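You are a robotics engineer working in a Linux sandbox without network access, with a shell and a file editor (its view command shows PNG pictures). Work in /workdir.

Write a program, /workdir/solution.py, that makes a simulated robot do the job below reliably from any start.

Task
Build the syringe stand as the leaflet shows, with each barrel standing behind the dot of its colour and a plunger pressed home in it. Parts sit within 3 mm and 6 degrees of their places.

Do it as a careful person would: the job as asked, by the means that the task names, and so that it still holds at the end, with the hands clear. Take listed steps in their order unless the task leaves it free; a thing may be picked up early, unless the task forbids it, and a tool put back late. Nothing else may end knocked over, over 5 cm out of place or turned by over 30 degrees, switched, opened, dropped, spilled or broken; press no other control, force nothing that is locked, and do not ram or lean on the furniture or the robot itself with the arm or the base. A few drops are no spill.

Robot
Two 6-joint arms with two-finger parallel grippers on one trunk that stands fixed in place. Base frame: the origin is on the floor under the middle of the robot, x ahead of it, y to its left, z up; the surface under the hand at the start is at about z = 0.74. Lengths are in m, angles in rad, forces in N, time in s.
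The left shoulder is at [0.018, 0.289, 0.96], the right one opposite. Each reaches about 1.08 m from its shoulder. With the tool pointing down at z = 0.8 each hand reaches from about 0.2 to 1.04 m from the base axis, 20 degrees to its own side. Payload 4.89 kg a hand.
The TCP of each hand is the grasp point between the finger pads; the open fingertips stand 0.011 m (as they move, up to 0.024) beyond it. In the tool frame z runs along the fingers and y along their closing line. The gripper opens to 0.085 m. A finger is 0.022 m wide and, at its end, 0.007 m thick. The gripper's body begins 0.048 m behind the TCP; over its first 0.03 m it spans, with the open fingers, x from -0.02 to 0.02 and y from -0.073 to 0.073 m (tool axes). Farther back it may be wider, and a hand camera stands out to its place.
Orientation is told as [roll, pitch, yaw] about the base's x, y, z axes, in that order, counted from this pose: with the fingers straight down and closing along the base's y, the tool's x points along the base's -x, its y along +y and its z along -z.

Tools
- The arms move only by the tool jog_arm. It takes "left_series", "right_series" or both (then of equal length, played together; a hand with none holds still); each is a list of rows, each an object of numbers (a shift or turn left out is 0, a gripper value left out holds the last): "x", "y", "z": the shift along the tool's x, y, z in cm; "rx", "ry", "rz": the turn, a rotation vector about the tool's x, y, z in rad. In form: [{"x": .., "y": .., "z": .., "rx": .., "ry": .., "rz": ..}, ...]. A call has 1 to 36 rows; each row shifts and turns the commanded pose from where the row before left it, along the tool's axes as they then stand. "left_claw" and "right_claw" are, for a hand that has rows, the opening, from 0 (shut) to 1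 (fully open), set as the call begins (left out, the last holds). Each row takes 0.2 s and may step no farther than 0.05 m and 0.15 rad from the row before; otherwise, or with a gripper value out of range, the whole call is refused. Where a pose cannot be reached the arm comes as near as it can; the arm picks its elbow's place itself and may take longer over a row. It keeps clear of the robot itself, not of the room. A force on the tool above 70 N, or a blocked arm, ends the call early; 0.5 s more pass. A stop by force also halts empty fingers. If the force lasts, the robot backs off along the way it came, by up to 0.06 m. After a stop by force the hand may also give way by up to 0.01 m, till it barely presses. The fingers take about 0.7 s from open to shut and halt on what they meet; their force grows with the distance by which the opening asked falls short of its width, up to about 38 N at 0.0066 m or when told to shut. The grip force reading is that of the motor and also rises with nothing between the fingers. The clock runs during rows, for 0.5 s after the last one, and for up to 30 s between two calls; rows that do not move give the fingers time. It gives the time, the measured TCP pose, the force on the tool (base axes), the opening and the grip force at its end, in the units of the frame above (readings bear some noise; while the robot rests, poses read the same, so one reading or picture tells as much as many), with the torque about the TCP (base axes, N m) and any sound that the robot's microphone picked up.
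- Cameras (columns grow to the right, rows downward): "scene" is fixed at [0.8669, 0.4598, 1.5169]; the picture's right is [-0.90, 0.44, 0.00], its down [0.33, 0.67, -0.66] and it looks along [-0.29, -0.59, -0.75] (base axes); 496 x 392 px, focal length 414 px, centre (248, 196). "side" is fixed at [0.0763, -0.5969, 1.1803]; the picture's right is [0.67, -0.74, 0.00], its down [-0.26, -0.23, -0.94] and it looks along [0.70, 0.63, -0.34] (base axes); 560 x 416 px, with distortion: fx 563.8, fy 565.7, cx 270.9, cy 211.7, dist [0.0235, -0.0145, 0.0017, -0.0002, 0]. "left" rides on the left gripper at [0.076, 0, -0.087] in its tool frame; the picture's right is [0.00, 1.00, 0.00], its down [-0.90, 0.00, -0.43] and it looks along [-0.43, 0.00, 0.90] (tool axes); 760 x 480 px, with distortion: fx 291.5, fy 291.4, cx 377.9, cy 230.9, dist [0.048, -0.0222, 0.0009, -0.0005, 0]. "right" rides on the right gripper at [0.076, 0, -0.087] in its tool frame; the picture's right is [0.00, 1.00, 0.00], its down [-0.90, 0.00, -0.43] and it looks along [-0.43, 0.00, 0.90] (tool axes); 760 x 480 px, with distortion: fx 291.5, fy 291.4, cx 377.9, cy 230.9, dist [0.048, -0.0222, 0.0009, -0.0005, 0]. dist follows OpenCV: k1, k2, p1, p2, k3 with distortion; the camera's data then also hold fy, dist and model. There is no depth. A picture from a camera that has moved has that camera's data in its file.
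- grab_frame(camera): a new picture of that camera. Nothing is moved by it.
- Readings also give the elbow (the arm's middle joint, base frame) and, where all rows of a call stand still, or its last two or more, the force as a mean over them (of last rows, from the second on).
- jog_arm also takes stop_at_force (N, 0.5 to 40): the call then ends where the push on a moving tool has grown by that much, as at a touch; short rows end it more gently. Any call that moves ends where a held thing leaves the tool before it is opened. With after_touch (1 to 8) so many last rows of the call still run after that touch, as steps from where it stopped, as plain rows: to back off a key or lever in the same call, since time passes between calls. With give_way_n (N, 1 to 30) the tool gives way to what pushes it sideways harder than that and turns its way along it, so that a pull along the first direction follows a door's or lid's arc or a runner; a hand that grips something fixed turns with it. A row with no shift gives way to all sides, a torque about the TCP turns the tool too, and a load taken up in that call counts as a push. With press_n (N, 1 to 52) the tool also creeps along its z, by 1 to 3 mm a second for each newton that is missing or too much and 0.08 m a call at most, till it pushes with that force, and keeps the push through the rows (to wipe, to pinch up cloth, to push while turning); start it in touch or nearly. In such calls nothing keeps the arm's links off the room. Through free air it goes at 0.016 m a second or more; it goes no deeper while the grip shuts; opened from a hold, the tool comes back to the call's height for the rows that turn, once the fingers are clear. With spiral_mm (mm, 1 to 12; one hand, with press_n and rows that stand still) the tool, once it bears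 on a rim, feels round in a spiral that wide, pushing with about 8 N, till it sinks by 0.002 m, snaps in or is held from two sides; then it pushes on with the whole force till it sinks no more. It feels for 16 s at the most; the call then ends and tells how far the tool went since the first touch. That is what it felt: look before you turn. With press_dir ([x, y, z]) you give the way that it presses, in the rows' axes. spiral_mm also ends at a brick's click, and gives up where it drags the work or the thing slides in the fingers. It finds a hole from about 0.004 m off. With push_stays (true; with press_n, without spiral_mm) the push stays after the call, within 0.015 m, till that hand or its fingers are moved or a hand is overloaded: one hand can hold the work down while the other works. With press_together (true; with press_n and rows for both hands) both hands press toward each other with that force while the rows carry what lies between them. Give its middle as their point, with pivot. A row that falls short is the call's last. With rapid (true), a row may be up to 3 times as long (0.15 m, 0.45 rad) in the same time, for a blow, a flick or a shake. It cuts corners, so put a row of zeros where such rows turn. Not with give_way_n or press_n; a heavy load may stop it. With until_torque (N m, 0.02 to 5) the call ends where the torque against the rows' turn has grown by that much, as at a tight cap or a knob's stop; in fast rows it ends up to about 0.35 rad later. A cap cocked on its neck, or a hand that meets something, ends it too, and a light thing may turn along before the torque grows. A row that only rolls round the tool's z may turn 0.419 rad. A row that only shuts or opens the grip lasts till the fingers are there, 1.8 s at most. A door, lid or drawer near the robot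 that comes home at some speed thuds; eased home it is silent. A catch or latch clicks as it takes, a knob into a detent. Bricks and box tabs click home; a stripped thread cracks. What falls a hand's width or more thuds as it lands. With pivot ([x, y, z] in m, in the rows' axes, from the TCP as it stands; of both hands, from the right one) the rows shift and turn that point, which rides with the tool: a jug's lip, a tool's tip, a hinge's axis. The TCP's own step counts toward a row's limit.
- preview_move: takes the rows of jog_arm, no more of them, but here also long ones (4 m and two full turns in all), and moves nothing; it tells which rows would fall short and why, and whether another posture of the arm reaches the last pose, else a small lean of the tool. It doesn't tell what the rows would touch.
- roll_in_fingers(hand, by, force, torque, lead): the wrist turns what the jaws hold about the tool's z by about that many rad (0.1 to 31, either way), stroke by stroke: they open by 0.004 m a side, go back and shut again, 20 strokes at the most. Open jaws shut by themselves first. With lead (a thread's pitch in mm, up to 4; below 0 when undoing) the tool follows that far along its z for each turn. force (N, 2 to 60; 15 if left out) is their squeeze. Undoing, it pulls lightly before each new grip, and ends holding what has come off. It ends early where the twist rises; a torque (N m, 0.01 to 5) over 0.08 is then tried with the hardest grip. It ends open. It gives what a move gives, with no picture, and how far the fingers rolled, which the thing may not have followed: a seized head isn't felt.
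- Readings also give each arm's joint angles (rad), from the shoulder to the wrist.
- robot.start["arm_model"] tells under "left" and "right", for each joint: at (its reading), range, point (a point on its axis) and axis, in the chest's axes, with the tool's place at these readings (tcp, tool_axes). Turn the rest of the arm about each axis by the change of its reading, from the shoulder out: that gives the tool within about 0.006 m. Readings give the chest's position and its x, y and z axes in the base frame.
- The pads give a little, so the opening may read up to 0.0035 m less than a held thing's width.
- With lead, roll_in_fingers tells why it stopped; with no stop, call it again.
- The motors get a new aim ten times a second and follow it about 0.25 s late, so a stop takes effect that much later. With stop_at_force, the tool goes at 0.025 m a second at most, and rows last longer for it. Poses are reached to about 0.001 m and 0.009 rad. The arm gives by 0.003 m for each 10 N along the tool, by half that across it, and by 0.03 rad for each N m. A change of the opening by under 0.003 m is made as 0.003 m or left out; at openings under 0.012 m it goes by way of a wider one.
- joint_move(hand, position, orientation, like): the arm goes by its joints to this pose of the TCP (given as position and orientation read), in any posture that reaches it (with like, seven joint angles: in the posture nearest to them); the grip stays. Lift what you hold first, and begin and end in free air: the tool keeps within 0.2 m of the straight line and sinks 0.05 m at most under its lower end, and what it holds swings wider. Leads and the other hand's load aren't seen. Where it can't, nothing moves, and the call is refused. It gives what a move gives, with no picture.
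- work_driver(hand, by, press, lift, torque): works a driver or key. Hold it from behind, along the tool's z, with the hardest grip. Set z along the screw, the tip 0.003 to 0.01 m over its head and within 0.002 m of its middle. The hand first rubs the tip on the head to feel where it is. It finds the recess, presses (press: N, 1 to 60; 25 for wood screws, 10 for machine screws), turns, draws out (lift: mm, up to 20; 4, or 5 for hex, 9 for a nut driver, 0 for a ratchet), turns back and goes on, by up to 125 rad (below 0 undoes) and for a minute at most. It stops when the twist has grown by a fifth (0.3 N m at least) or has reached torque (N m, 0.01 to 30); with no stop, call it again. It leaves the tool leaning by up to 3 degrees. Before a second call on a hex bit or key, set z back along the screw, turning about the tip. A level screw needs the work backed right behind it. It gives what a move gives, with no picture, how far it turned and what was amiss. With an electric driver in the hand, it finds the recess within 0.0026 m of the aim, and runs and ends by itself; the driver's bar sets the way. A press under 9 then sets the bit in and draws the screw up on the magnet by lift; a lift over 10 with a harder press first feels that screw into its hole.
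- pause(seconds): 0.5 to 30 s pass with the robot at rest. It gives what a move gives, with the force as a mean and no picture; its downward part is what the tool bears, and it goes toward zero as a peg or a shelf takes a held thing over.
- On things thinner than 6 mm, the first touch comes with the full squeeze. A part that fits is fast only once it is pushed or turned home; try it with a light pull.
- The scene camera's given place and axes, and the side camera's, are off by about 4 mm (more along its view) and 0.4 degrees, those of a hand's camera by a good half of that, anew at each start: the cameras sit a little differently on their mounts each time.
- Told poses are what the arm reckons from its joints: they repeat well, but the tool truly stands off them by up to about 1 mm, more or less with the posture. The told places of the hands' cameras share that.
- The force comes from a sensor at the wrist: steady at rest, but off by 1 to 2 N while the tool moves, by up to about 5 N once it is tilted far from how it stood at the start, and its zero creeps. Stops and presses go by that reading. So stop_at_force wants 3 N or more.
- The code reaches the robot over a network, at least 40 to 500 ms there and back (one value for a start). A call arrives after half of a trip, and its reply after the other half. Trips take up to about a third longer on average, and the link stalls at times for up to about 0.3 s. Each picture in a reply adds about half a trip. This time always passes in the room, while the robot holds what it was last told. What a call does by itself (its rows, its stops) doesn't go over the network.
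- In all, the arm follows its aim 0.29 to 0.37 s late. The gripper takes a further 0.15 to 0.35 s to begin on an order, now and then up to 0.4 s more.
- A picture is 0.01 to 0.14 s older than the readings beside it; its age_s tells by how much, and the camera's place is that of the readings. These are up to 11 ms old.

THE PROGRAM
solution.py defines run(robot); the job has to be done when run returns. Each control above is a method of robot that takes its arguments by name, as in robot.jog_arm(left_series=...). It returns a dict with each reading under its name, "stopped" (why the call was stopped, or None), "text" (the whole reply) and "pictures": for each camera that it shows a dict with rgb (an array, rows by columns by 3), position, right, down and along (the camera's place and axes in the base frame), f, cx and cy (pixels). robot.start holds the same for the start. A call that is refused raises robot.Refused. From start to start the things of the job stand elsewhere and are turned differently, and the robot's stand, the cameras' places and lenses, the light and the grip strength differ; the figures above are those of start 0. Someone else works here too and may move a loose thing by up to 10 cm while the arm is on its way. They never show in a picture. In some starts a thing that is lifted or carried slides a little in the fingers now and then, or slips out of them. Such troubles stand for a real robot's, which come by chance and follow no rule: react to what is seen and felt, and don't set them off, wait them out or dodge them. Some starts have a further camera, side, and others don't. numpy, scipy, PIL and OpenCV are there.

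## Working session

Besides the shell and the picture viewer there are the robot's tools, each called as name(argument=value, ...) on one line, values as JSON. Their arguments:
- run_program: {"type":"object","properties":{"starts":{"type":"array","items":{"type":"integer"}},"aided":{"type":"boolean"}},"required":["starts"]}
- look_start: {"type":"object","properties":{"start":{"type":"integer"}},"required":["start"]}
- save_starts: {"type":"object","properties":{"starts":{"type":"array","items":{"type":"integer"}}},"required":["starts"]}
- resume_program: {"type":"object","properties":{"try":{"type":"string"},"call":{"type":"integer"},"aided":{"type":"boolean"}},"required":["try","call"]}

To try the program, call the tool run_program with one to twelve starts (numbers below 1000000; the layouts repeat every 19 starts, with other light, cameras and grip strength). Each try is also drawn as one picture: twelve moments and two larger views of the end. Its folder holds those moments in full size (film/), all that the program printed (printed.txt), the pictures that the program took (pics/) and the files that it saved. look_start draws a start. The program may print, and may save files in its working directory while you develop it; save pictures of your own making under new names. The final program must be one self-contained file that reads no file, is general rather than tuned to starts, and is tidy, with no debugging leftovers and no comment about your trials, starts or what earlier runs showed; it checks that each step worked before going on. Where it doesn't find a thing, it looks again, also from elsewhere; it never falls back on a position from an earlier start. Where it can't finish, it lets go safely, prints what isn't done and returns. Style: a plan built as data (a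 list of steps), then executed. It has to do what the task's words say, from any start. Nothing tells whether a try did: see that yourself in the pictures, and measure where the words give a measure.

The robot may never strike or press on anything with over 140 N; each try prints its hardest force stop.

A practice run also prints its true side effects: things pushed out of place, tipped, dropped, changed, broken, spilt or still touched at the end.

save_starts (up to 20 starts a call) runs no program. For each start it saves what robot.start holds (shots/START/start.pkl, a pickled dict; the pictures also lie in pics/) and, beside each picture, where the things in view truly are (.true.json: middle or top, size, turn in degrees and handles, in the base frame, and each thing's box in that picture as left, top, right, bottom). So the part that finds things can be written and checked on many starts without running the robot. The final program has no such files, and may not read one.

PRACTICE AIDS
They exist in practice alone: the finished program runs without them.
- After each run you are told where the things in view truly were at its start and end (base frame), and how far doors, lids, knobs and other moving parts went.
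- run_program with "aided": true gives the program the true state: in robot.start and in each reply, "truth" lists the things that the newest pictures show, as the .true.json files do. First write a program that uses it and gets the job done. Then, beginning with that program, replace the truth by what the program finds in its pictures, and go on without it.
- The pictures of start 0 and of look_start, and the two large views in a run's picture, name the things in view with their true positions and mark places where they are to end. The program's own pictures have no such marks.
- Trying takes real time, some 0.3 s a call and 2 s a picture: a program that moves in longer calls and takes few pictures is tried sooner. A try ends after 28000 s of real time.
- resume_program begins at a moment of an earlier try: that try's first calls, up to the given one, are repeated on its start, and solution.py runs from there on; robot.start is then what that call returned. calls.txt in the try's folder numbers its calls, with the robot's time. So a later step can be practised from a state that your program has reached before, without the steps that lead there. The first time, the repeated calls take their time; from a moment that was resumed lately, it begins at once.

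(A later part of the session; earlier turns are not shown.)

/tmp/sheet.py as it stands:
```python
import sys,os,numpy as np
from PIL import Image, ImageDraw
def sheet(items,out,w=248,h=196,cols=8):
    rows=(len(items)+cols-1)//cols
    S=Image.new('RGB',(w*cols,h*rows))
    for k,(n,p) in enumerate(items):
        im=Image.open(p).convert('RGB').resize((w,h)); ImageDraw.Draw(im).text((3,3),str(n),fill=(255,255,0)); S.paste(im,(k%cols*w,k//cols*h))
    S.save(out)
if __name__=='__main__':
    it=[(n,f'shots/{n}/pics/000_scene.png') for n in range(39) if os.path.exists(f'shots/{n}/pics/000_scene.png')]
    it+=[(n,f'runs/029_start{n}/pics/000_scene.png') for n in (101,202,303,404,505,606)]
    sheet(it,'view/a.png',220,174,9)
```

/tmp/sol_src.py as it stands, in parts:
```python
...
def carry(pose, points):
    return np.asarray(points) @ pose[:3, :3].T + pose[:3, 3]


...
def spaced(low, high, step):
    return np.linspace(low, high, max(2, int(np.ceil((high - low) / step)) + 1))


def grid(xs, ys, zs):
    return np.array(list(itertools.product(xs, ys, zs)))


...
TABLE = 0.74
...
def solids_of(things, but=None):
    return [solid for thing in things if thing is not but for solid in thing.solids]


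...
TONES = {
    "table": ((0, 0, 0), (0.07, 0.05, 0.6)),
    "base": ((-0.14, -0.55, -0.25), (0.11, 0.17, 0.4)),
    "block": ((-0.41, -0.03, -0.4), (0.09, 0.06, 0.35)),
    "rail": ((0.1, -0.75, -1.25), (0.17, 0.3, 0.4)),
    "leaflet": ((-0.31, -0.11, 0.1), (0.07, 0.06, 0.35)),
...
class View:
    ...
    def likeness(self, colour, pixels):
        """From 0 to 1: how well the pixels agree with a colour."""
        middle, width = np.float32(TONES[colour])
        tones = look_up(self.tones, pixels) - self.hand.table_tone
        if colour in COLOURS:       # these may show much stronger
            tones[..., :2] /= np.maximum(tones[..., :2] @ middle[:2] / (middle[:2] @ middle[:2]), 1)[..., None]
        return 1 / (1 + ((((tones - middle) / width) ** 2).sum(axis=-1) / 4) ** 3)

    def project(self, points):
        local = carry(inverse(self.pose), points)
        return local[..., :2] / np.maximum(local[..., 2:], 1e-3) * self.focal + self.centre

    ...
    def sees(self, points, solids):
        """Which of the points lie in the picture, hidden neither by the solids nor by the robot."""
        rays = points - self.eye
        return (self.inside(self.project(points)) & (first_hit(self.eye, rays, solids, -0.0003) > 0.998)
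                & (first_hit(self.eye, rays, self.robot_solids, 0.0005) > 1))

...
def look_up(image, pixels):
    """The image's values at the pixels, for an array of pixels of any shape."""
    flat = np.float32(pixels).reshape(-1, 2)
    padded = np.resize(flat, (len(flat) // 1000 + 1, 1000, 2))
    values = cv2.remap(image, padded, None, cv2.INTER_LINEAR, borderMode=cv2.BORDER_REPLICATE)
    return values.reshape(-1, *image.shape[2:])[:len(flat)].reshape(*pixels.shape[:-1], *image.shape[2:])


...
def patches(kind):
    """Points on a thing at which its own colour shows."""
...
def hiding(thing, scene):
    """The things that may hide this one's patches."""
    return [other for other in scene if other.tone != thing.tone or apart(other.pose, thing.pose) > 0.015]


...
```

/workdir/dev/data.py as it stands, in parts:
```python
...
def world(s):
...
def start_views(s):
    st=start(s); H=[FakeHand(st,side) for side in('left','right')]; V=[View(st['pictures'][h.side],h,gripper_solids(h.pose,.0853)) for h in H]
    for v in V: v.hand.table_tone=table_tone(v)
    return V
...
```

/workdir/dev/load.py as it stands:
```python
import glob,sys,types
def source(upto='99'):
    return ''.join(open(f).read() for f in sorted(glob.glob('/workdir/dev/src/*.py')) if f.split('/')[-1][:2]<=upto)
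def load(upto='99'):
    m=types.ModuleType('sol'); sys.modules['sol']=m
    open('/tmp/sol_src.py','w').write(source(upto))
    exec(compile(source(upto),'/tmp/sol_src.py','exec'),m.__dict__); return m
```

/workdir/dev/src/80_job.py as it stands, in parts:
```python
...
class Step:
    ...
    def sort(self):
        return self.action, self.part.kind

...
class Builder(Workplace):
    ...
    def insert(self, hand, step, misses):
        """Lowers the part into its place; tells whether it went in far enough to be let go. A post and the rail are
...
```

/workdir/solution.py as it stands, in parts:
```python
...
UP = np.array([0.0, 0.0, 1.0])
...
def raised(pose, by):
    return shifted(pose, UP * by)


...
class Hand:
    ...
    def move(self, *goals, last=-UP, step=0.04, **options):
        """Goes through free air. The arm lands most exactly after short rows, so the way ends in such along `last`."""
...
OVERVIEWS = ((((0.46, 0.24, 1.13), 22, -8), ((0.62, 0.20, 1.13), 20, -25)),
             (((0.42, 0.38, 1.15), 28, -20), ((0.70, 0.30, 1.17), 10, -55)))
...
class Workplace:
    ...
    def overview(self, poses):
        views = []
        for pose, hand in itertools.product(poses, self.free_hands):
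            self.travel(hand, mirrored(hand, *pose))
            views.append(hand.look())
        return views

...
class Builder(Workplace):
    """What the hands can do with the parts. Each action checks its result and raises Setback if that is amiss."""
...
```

save_starts(starts=[1020,1021,1022,1023,1024,1025,1026,1027,1028,1029,1030,1031,1032,1033,1034,1035,1036,1037,1038,1039])

```text
shots/1020: start.pkl, pics/000_scene.true.json, pics/000_right.true.json, pics/000_left.true.json, pics/000_side.true.json
shots/1021: start.pkl, pics/000_scene.true.json, pics/000_right.true.json, pics/000_left.true.json, pics/000_side.true.json
shots/1022: start.pkl, pics/000_scene.true.json, pics/000_right.true.json, pics/000_left.true.json, pics/000_side.true.json
shots/1023: start.pkl, pics/000_scene.true.json, pics/000_right.true.json, pics/000_left.true.json, pics/000_side.true.json
shots/1024: start.pkl, pics/000_scene.true.json, pics/000_right.true.json, pics/000_left.true.json, pics/000_side.true.json
shots/1025: start.pkl, pics/000_scene.true.json, pics/000_right.true.json, pics/000_left.true.json, pics/000_side.true.json
shots/1026: start.pkl, pics/000_scene.true.json, pics/000_right.true.json, pics/000_left.true.json, pics/000_side.true.json
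shots/1027: start.pkl, pics/000_scene.true.json, pics/000_right.true.json, pics/000_left.true.json, pics/000_side.true.json
shots/1028: start.pkl, pics/000_scene.true.json, pics/000_right.true.json, pics/000_left.true.json, pics/000_side.true.json
shots/1029: start.pkl, pics/000_scene.true.json, pics/000_right.true.json, pics/000_left.true.json, pics/000_side.true.json
shots/1030: start.pkl, pics/000_scene.true.json, pics/000_right.true.json, pics/000_left.true.json, pics/000_side.true.json
shots/1031: start.pkl, pics/000_scene.true.json, pics/000_right.true.json, pics/000_left.true.json, pics/000_side.true.json
shots/1032: start.pkl, pics/000_scene.true.json, pics/000_right.true.json, pics/000_left.true.json, pics/000_side.true.json
shots/1033: start.pkl, pics/000_scene.true.json, pics/000_right.true.json, pics/000_left.true.json, pics/000_side.true.json
shots/1034: start.pkl, pics/000_scene.true.json, pics/000_right.true.json, pics/000_left.true.json, pics/000_side.true.json
shots/1035: start.pkl, pics/000_scene.true.json, pics/000_right.true.json, pics/000_left.true.json, pics/000_side.true.json
shots/1036: start.pkl, pics/000_scene.true.json, pics/000_right.true.json, pics/000_left.true.json, pics/000_side.true.json
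shots/1037: start.pkl, pics/000_scene.true.json, pics/000_right.true.json, pics/000_left.true.json, pics/000_side.true.json
shots/1038: start.pkl, pics/000_scene.true.json, pics/000_right.true.json, pics/000_left.true.json, pics/000_side.true.json
shots/1039: start.pkl, pics/000_scene.true.json, pics/000_right.true.json, pics/000_left.true.json, pics/000_side.true.json
```

save_starts(starts=[1040,1041,1042,1043,1044,1045,1046,1047,1048,1049,1050,1051,1052,1053,1054,1055,1056,1057,1058,1059])

```text
shots/1040: start.pkl, pics/000_scene.true.json, pics/000_right.true.json, pics/000_left.true.json, pics/000_side.true.json
shots/1041: start.pkl, pics/000_scene.true.json, pics/000_right.true.json, pics/000_left.true.json, pics/000_side.true.json
shots/1042: start.pkl, pics/000_scene.true.json, pics/000_right.true.json, pics/000_left.true.json, pics/000_side.true.json
shots/1043: start.pkl, pics/000_scene.true.json, pics/000_right.true.json, pics/000_left.true.json, pics/000_side.true.json
shots/1044: start.pkl, pics/000_scene.true.json, pics/000_right.true.json, pics/000_left.true.json, pics/000_side.true.json
shots/1045: start.pkl, pics/000_scene.true.json, pics/000_right.true.json, pics/000_left.true.json, pics/000_side.true.json
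shots/1046: start.pkl, pics/000_scene.true.json, pics/000_right.true.json, pics/000_left.true.json, pics/000_side.true.json
shots/1047: start.pkl, pics/000_scene.true.json, pics/000_right.true.json, pics/000_left.true.json, pics/000_side.true.json
shots/1048: start.pkl, pics/000_scene.true.json, pics/000_right.true.json, pics/000_left.true.json, pics/000_side.true.json
shots/1049: start.pkl, pics/000_scene.true.json, pics/000_right.true.json, pics/000_left.true.json, pics/000_side.true.json
shots/1050: start.pkl, pics/000_scene.true.json, pics/000_right.true.json, pics/000_left.true.json, pics/000_side.true.json
shots/1051: start.pkl, pics/000_scene.true.json, pics/000_right.true.json, pics/000_left.true.json, pics/000_side.true.json
shots/1052: start.pkl, pics/000_scene.true.json, pics/000_right.true.json, pics/000_left.true.json, pics/000_side.true.json
shots/1053: start.pkl, pics/000_scene.true.json, pics/000_right.true.json, pics/000_left.true.json, pics/000_side.true.json
shots/1054: start.pkl, pics/000_scene.true.json, pics/000_right.true.json, pics/000_left.true.json, pics/000_side.true.json
shots/1055: start.pkl, pics/000_scene.true.json, pics/000_right.true.json, pics/000_left.true.json, pics/000_side.true.json
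shots/1056: start.pkl, pics/000_scene.true.json, pics/000_right.true.json, pics/000_left.true.json, pics/000_side.true.json
shots/1057: start.pkl, pics/000_scene.true.json, pics/000_right.true.json, pics/000_left.true.json, pics/000_side.true.json
shots/1058: start.pkl, pics/000_scene.true.json, pics/000_right.true.json, pics/000_left.true.json, pics/000_side.true.json
shots/1059: start.pkl, pics/000_scene.true.json, pics/000_right.true.json, pics/000_left.true.json, pics/000_side.true.json
```

save_starts(starts=[1060,1061,1062,1063,1064,1065,1066,1067,1068,1069,1070,1071,1072,1073,1074,1075,1076,1077,1078,1079])

```text
shots/1060: start.pkl, pics/000_scene.true.json, pics/000_right.true.json, pics/000_left.true.json, pics/000_side.true.json
shots/1061: start.pkl, pics/000_scene.true.json, pics/000_right.true.json, pics/000_left.true.json, pics/000_side.true.json
shots/1062: start.pkl, pics/000_scene.true.json, pics/000_right.true.json, pics/000_left.true.json, pics/000_side.true.json
shots/1063: start.pkl, pics/000_scene.true.json, pics/000_right.true.json, pics/000_left.true.json, pics/000_side.true.json
shots/1064: start.pkl, pics/000_scene.true.json, pics/000_right.true.json, pics/000_left.true.json, pics/000_side.true.json
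shots/1065: start.pkl, pics/000_scene.true.json, pics/000_right.true.json, pics/000_left.true.json, pics/000_side.true.json
shots/1066: start.pkl, pics/000_scene.true.json, pics/000_right.true.json, pics/000_left.true.json, pics/000_side.true.json
shots/1067: start.pkl, pics/000_scene.true.json, pics/000_right.true.json, pics/000_left.true.json, pics/000_side.true.json
shots/1068: start.pkl, pics/000_scene.true.json, pics/000_right.true.json, pics/000_left.true.json, pics/000_side.true.json
shots/1069: start.pkl, pics/000_scene.true.json, pics/000_right.true.json, pics/000_left.true.json, pics/000_side.true.json
shots/1070: start.pkl, pics/000_scene.true.json, pics/000_right.true.json, pics/000_left.true.json, pics/000_side.true.json
shots/1071: start.pkl, pics/000_scene.true.json, pics/000_right.true.json, pics/000_left.true.json, pics/000_side.true.json
shots/1072: start.pkl, pics/000_scene.true.json, pics/000_right.true.json, pics/000_left.true.json, pics/000_side.true.json
shots/1073: start.pkl, pics/000_scene.true.json, pics/000_right.true.json, pics/000_left.true.json, pics/000_side.true.json
shots/1074: start.pkl, pics/000_scene.true.json, pics/000_right.true.json, pics/000_left.true.json, pics/000_side.true.json
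shots/1075: start.pkl, pics/000_scene.true.json, pics/000_right.true.json, pics/000_left.true.json, pics/000_side.true.json
shots/1076: start.pkl, pics/000_scene.true.json, pics/000_right.true.json, pics/000_left.true.json, pics/000_side.true.json
shots/1077: start.pkl, pics/000_scene.true.json, pics/000_right.true.json, pics/000_left.true.json, pics/000_side.true.json
shots/1078: start.pkl, pics/000_scene.true.json, pics/000_right.true.json, pics/000_left.true.json, pics/000_side.true.json
shots/1079: start.pkl, pics/000_scene.true.json, pics/000_right.true.json, pics/000_left.true.json, pics/000_side.true.json
```

save_starts(starts=[1080,1081,1082,1083,1084,1085,1086,1087,1088,1089,1090,1091,1092,1093,1094,1095,1096,1097,1098,1099])

```text
shots/1080: start.pkl, pics/000_scene.true.json, pics/000_right.true.json, pics/000_left.true.json, pics/000_side.true.json
shots/1081: start.pkl, pics/000_scene.true.json, pics/000_right.true.json, pics/000_left.true.json, pics/000_side.true.json
shots/1082: start.pkl, pics/000_scene.true.json, pics/000_right.true.json, pics/000_left.true.json, pics/000_side.true.json
shots/1083: start.pkl, pics/000_scene.true.json, pics/000_right.true.json, pics/000_left.true.json, pics/000_side.true.json
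shots/1084: start.pkl, pics/000_scene.true.json, pics/000_right.true.json, pics/000_left.true.json, pics/000_side.true.json
shots/1085: start.pkl, pics/000_scene.true.json, pics/000_right.true.json, pics/000_left.true.json, pics/000_side.true.json
shots/1086: start.pkl, pics/000_scene.true.json, pics/000_right.true.json, pics/000_left.true.json, pics/000_side.true.json
shots/1087: start.pkl, pics/000_scene.true.json, pics/000_right.true.json, pics/000_left.true.json, pics/000_side.true.json
shots/1088: start.pkl, pics/000_scene.true.json, pics/000_right.true.json, pics/000_left.true.json, pics/000_side.true.json
shots/1089: start.pkl, pics/000_scene.true.json, pics/000_right.true.json, pics/000_left.true.json, pics/000_side.true.json
shots/1090: start.pkl, pics/000_scene.true.json, pics/000_right.true.json, pics/000_left.true.json, pics/000_side.true.json
shots/1091: start.pkl, pics/000_scene.true.json, pics/000_right.true.json, pics/000_left.true.json, pics/000_side.true.json
shots/1092: start.pkl, pics/000_scene.true.json, pics/000_right.true.json, pics/000_left.true.json, pics/000_side.true.json
shots/1093: start.pkl, pics/000_scene.true.json, pics/000_right.true.json, pics/000_left.true.json, pics/000_side.true.json
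shots/1094: start.pkl, pics/000_scene.true.json, pics/000_right.true.json, pics/000_left.true.json, pics/000_side.true.json
shots/1095: start.pkl, pics/000_scene.true.json, pics/000_right.true.json, pics/000_left.true.json, pics/000_side.true.json
shots/1096: start.pkl, pics/000_scene.true.json, pics/000_right.true.json, pics/000_left.true.json, pics/000_side.true.json
shots/1097: start.pkl, pics/000_scene.true.json, pics/000_right.true.json, pics/000_left.true.json, pics/000_side.true.json
shots/1098: start.pkl, pics/000_scene.true.json, pics/000_right.true.json, pics/000_left.true.json, pics/000_side.true.json
shots/1099: start.pkl, pics/000_scene.true.json, pics/000_right.true.json, pics/000_left.true.json, pics/000_side.true.json
```

```bash
cd /workdir; python - <<'EOF'
import sys; sys.path.insert(0,'/tmp')
from sheet import sheet
sheet([(n,f'shots/{n}/pics/000_scene.png') for n in range(1000,1100)],'/workdir/view/a.png',166,131,12)
EOF
```

```text
(no output)
```

View /workdir/view/a.png

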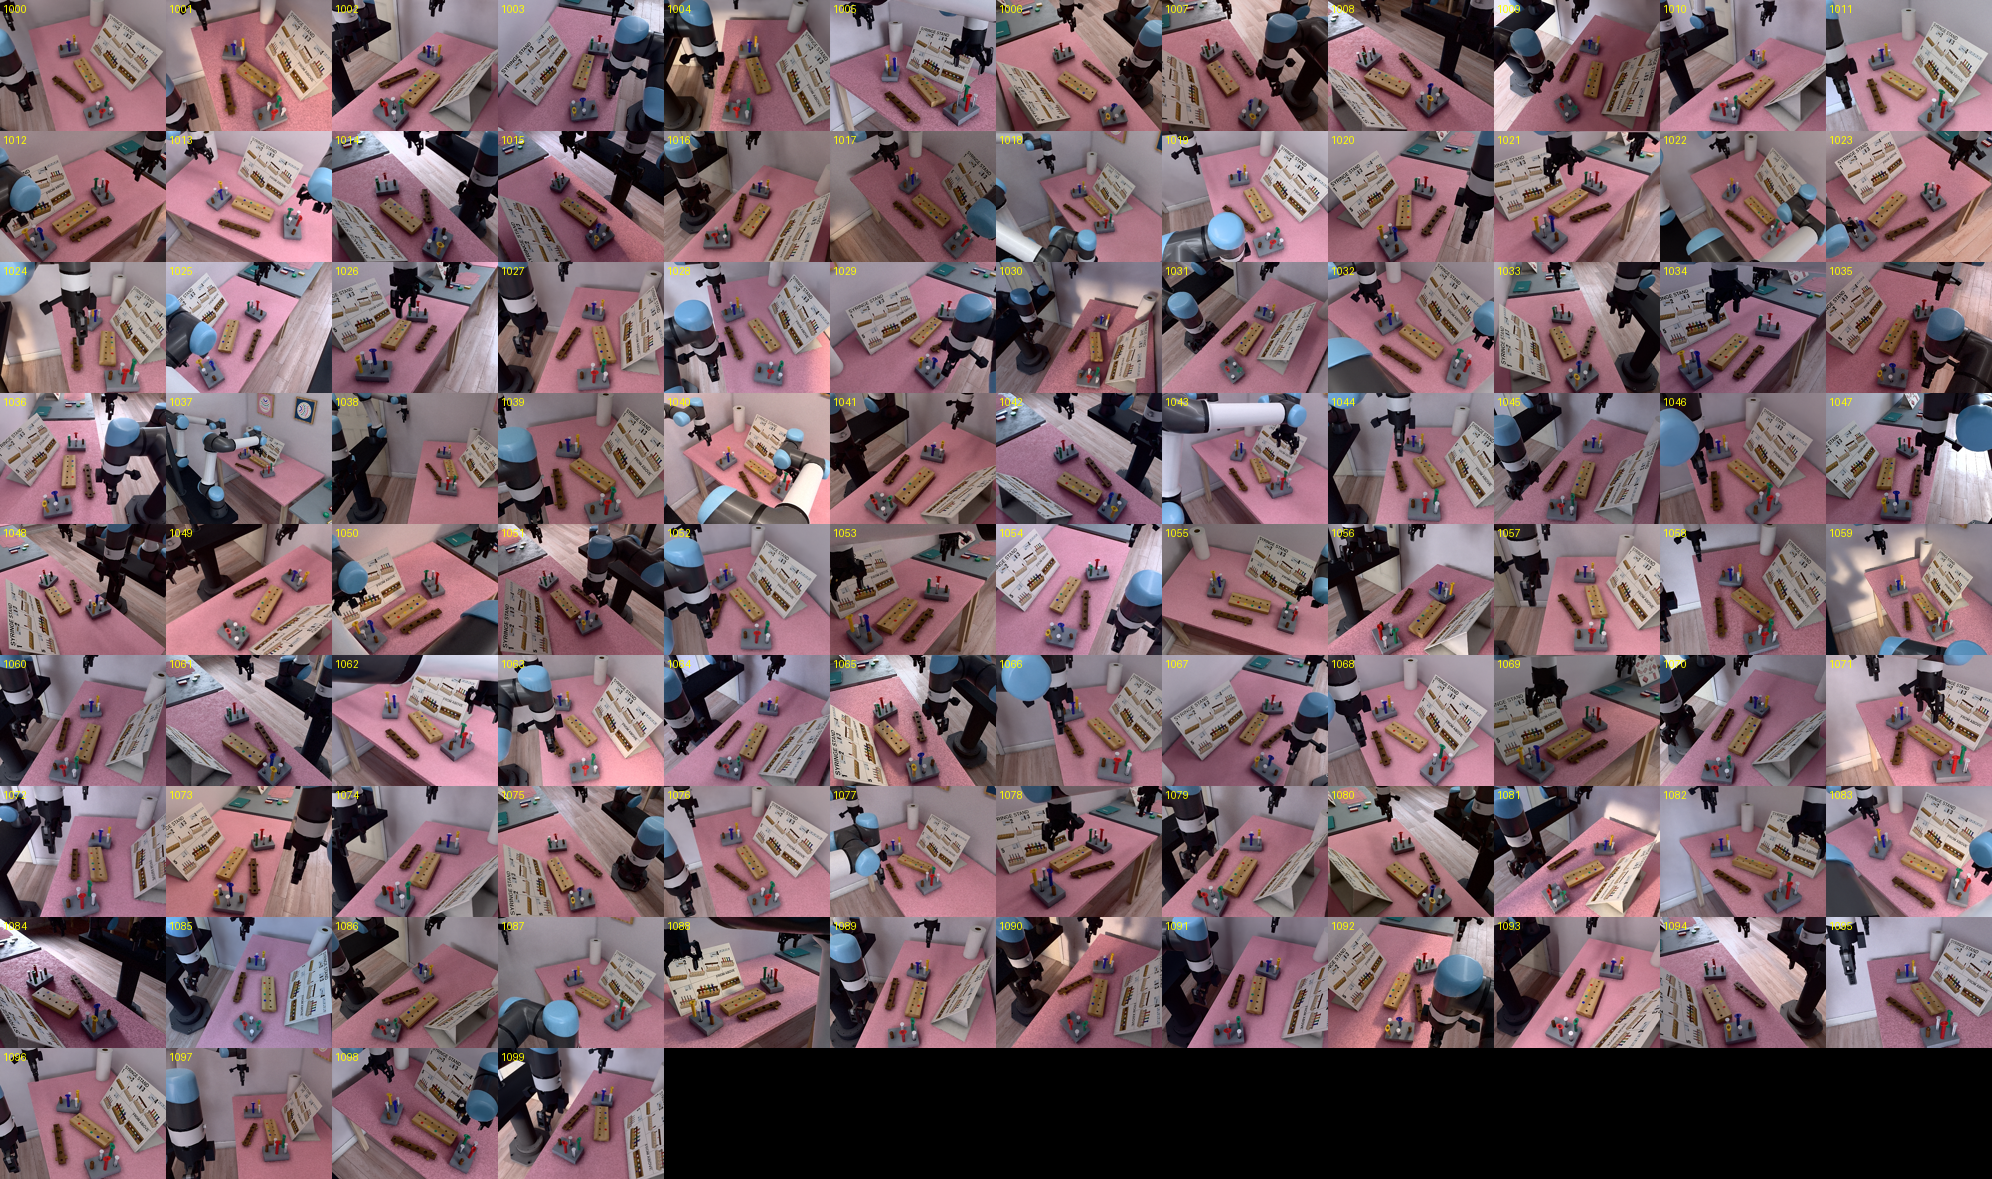

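```bash
cd /workdir/dev; cat > t_light.py <<'EOF'
from data import *
import glob
ids=sorted(int(p.split('/')[-1]) for p in glob.glob('/workdir/shots/*'))
R={}
for s in ids:
    th=world(s); V=start_views(s); sol=solids_of(th); row={}
    pts=grid(spaced(.52,.95,.01),spaced(-.5,.45,.01),[TABLE])
    T=[]
    for v in V:
        ok=v.sees(pts,sol); tt=cv2.GaussianBlur(v.tones,(0,0),3); T.append(look_up(tt,v.project(pts[ok]))-v.hand.table_tone)
    T=np.vstack(T); row['T']=T; row['tone']=[v.hand.table_tone for v in V]
    row['tab']=np.mean(np.concatenate([v.likeness('table',v.project(pts[v.sees(pts,sol)]))>.6 for v in V]))
    for t in th:
        if t.kind=='rest': continue
        P=carry(t.pose,patches(t.kind)); so=solids_of(hiding(t,th))
        for v in V:
            ok=v.sees(P,so)
            if ok.sum()>=6:
                px=v.project(P[ok]); row.setdefault(t.tone,[]).append((v.likeness(t.tone,px).mean(),np.median(look_up(v.tones,px)-v.hand.table_tone,0)))
    R[s]=row
pickle.dump(R,open('/tmp/light.pkl','wb'))
print('table',[(s,round(R[s]['tab'],2)) for s in sorted(R,key=lambda s:R[s]['tab'])[:16]])
for k in TONES:
    if k=='table': continue
    L=[(q,s,t) for s in R for q,t in R[s].get(k,[])]; L.sort(key=lambda x:x[0]); A=np.array([t for _,_,t in L])
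    print(k,len(L),'pct',np.round(np.percentile([x[0] for x in L],(2,10,50)),2),'mean',np.round(np.median(A,0),2),'sd',np.round(A.std(0),2))
    print('    ',*['%d:%.2f%s'%(s,q,np.round(t,2).tolist()) for q,s,t in [(q,s,t.astype(float)) for q,s,t in L[:6]]])
EOF
time python t_light.py
```

```text
table [(9, np.float64(0.5)), (1092, np.float64(0.52)), (1058, np.float64(0.56)), (13, np.float64(0.56)), (606, np.float64(0.58)), (1035, np.float64(0.59)), (5, np.float64(0.59)), (1069, np.float64(0.59)), (1095, np.float64(0.59)), (1001, np.float64(0.6)), (1038, np.float64(0.63)), (1088, np.float64(0.64)), (1054, np.float64(0.64)), (28, np.float64(0.65)), (1077, np.float64(0.65)), (32, np.float64(0.65))]
base 273 pct [0.55 0.79 0.97] mean [-0.14 -0.44 -0.07] sd [0.03 0.08 0.08]
     23:0.48[0.0, -0.2, -0.23] 1014:0.49[-0.08, -0.29, -0.01] 28:0.49[-0.05, -0.12, 0.12] 1094:0.49[-0.18, -0.22, -0.07] 1099:0.51[-0.02, -0.15, -0.11] 1094:0.53[-0.15, -0.22, -0.07]
block 443 pct [0.63 0.78 0.93] mean [-0.4  -0.03 -0.27] sd [0.02 0.02 0.09]
     1000:0.55[-0.27, -0.02, -0.44] 0:0.57[-0.4, -0.04, -0.27] 606:0.57[-0.43, -0.13, -0.03] 18:0.59[-0.42, -0.1, -0.09] 1015:0.59[-0.37, -0.05, -0.49] 1000:0.60[-0.4, -0.03, -0.32]
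rail 268 pct [0.1  0.48 0.9 ] mean [ 0.09 -0.59 -0.92] sd [0.07 0.19 0.18]
     1045:0.03[-0.22, -0.16, -0.29] 1064:0.07[-0.12, -0.24, -0.43] 1022:0.07[-0.14, -0.23, -0.45] 1083:0.08[-0.12, -0.23, -0.53] 1091:0.10[-0.12, -0.21, -0.52] 1025:0.10[-0.13, -0.23, -0.55]
leaflet 94 pct [0.19 0.8  0.99] mean [-0.29 -0.12  0.06] sd [0.05 0.02 0.14]
     33:0.02[-0.07, -0.04, -0.3] 1059:0.07[-0.09, -0.08, 0.01] 606:0.21[-0.19, 0.01, -0.14] 1080:0.29[-0.15, -0.1, -0.2] 1060:0.43[-0.15, -0.07, -0.13] 1082:0.61[-0.22, -0.07, -0.05]
post 357 pct [0.57 0.78 0.97] mean [ 0.21 -0.87 -1.23] sd [0.11 0.19 0.28]
     1020:0.08[-0.1, -0.17, -0.52] 32:0.34[0.56, -0.83, -1.78] 10:0.46[0.02, -0.51, -0.49] 16:0.51[-0.0, -0.46, -0.7] 1016:0.52[0.03, -0.41, -0.71] 606:0.52[0.55, -1.08, -1.55]
plunger 777 pct [0.31 0.69 0.95] mean [-0.34 -0.04 -0.11] sd [0.09 0.08 0.36]
     1020:0.00[-0.02, 0.66, -0.79] 1039:0.00[0.27, 0.02, -0.36] 38:0.13[-0.62, -0.23, -0.63] 1058:0.14[-0.17, 0.09, -1.2] 13:0.15[-0.31, 0.16, -0.39] 1058:0.18[-0.12, 0.06, -1.17]
red 184 pct [0.35 0.69 0.96] mean [ 1.47  0.13 -1.18] sd [0.4  0.17 0.33]
     0:0.04[0.09, -0.0, 0.12] 1020:0.07[0.22, 0.02, -0.04] 1016:0.27[0.17, -0.0, -0.32] 1034:0.34[0.45, -0.0, -0.44] 15:0.36[0.26, -0.03, -0.54] 1026:0.46[0.45, -0.02, -0.36]
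yellow 161 pct [0.36 0.63 0.93] mean [-0.06 -1.63 -0.57] sd [0.05 0.45 0.22]
     1050:0.00[-0.03, 1.26, -0.82] 1013:0.01[-0.32, -0.07, 0.01] 1014:0.06[-0.07, -0.32, -0.16] 19:0.35[-0.14, -0.89, -0.03] 15:0.41[-0.15, -0.82, -0.2] 21:0.43[-0.11, -0.53, -0.49]
green 208 pct [0.37 0.66 0.94] mean [-1.47 -0.45 -1.17] sd [0.5  0.16 0.2 ]
     1058:0.25[-1.02, -1.05, -1.72] 1008:0.28[-0.74, -1.02, -1.4] 0:0.34[-0.5, -0.15, -0.4] 1092:0.35[-0.82, -0.98, -1.44] 29:0.36[-0.71, -0.92, -1.25] 1094:0.46[-0.96, -0.85, -1.51]
blue 202 pct [0.61 0.73 0.96] mean [-0.43  1.46 -1.21] sd [0.41 0.37 0.25]
     15:0.33[-0.31, 0.29, -0.87] 1089:0.54[-0.44, 0.51, -0.7] 1045:0.58[-0.48, 0.37, -0.85] 34:0.61[-0.47, 0.57, -0.77] 3:0.61[-0.45, 0.64, -0.52] 1079:0.62[-0.5, 0.49, -0.88]
real	0m30.775s
user	0m31.538s
sys	0m0.543s
```

```bash
cd /workdir/dev; cat > lookonly.py <<'EOF'


def run(robot):
    b=Builder(robot)
    for hand in b.hands:
        hand.move(raised(hand.aim, max(0, 1.08 - hand.aim[2, 3])), last=UP)
    for poses in OVERVIEWS:
        b.overview(poses)
EOF
cat src/*.py lookonly.py > ../solution.py
```

```text
(no output)
```

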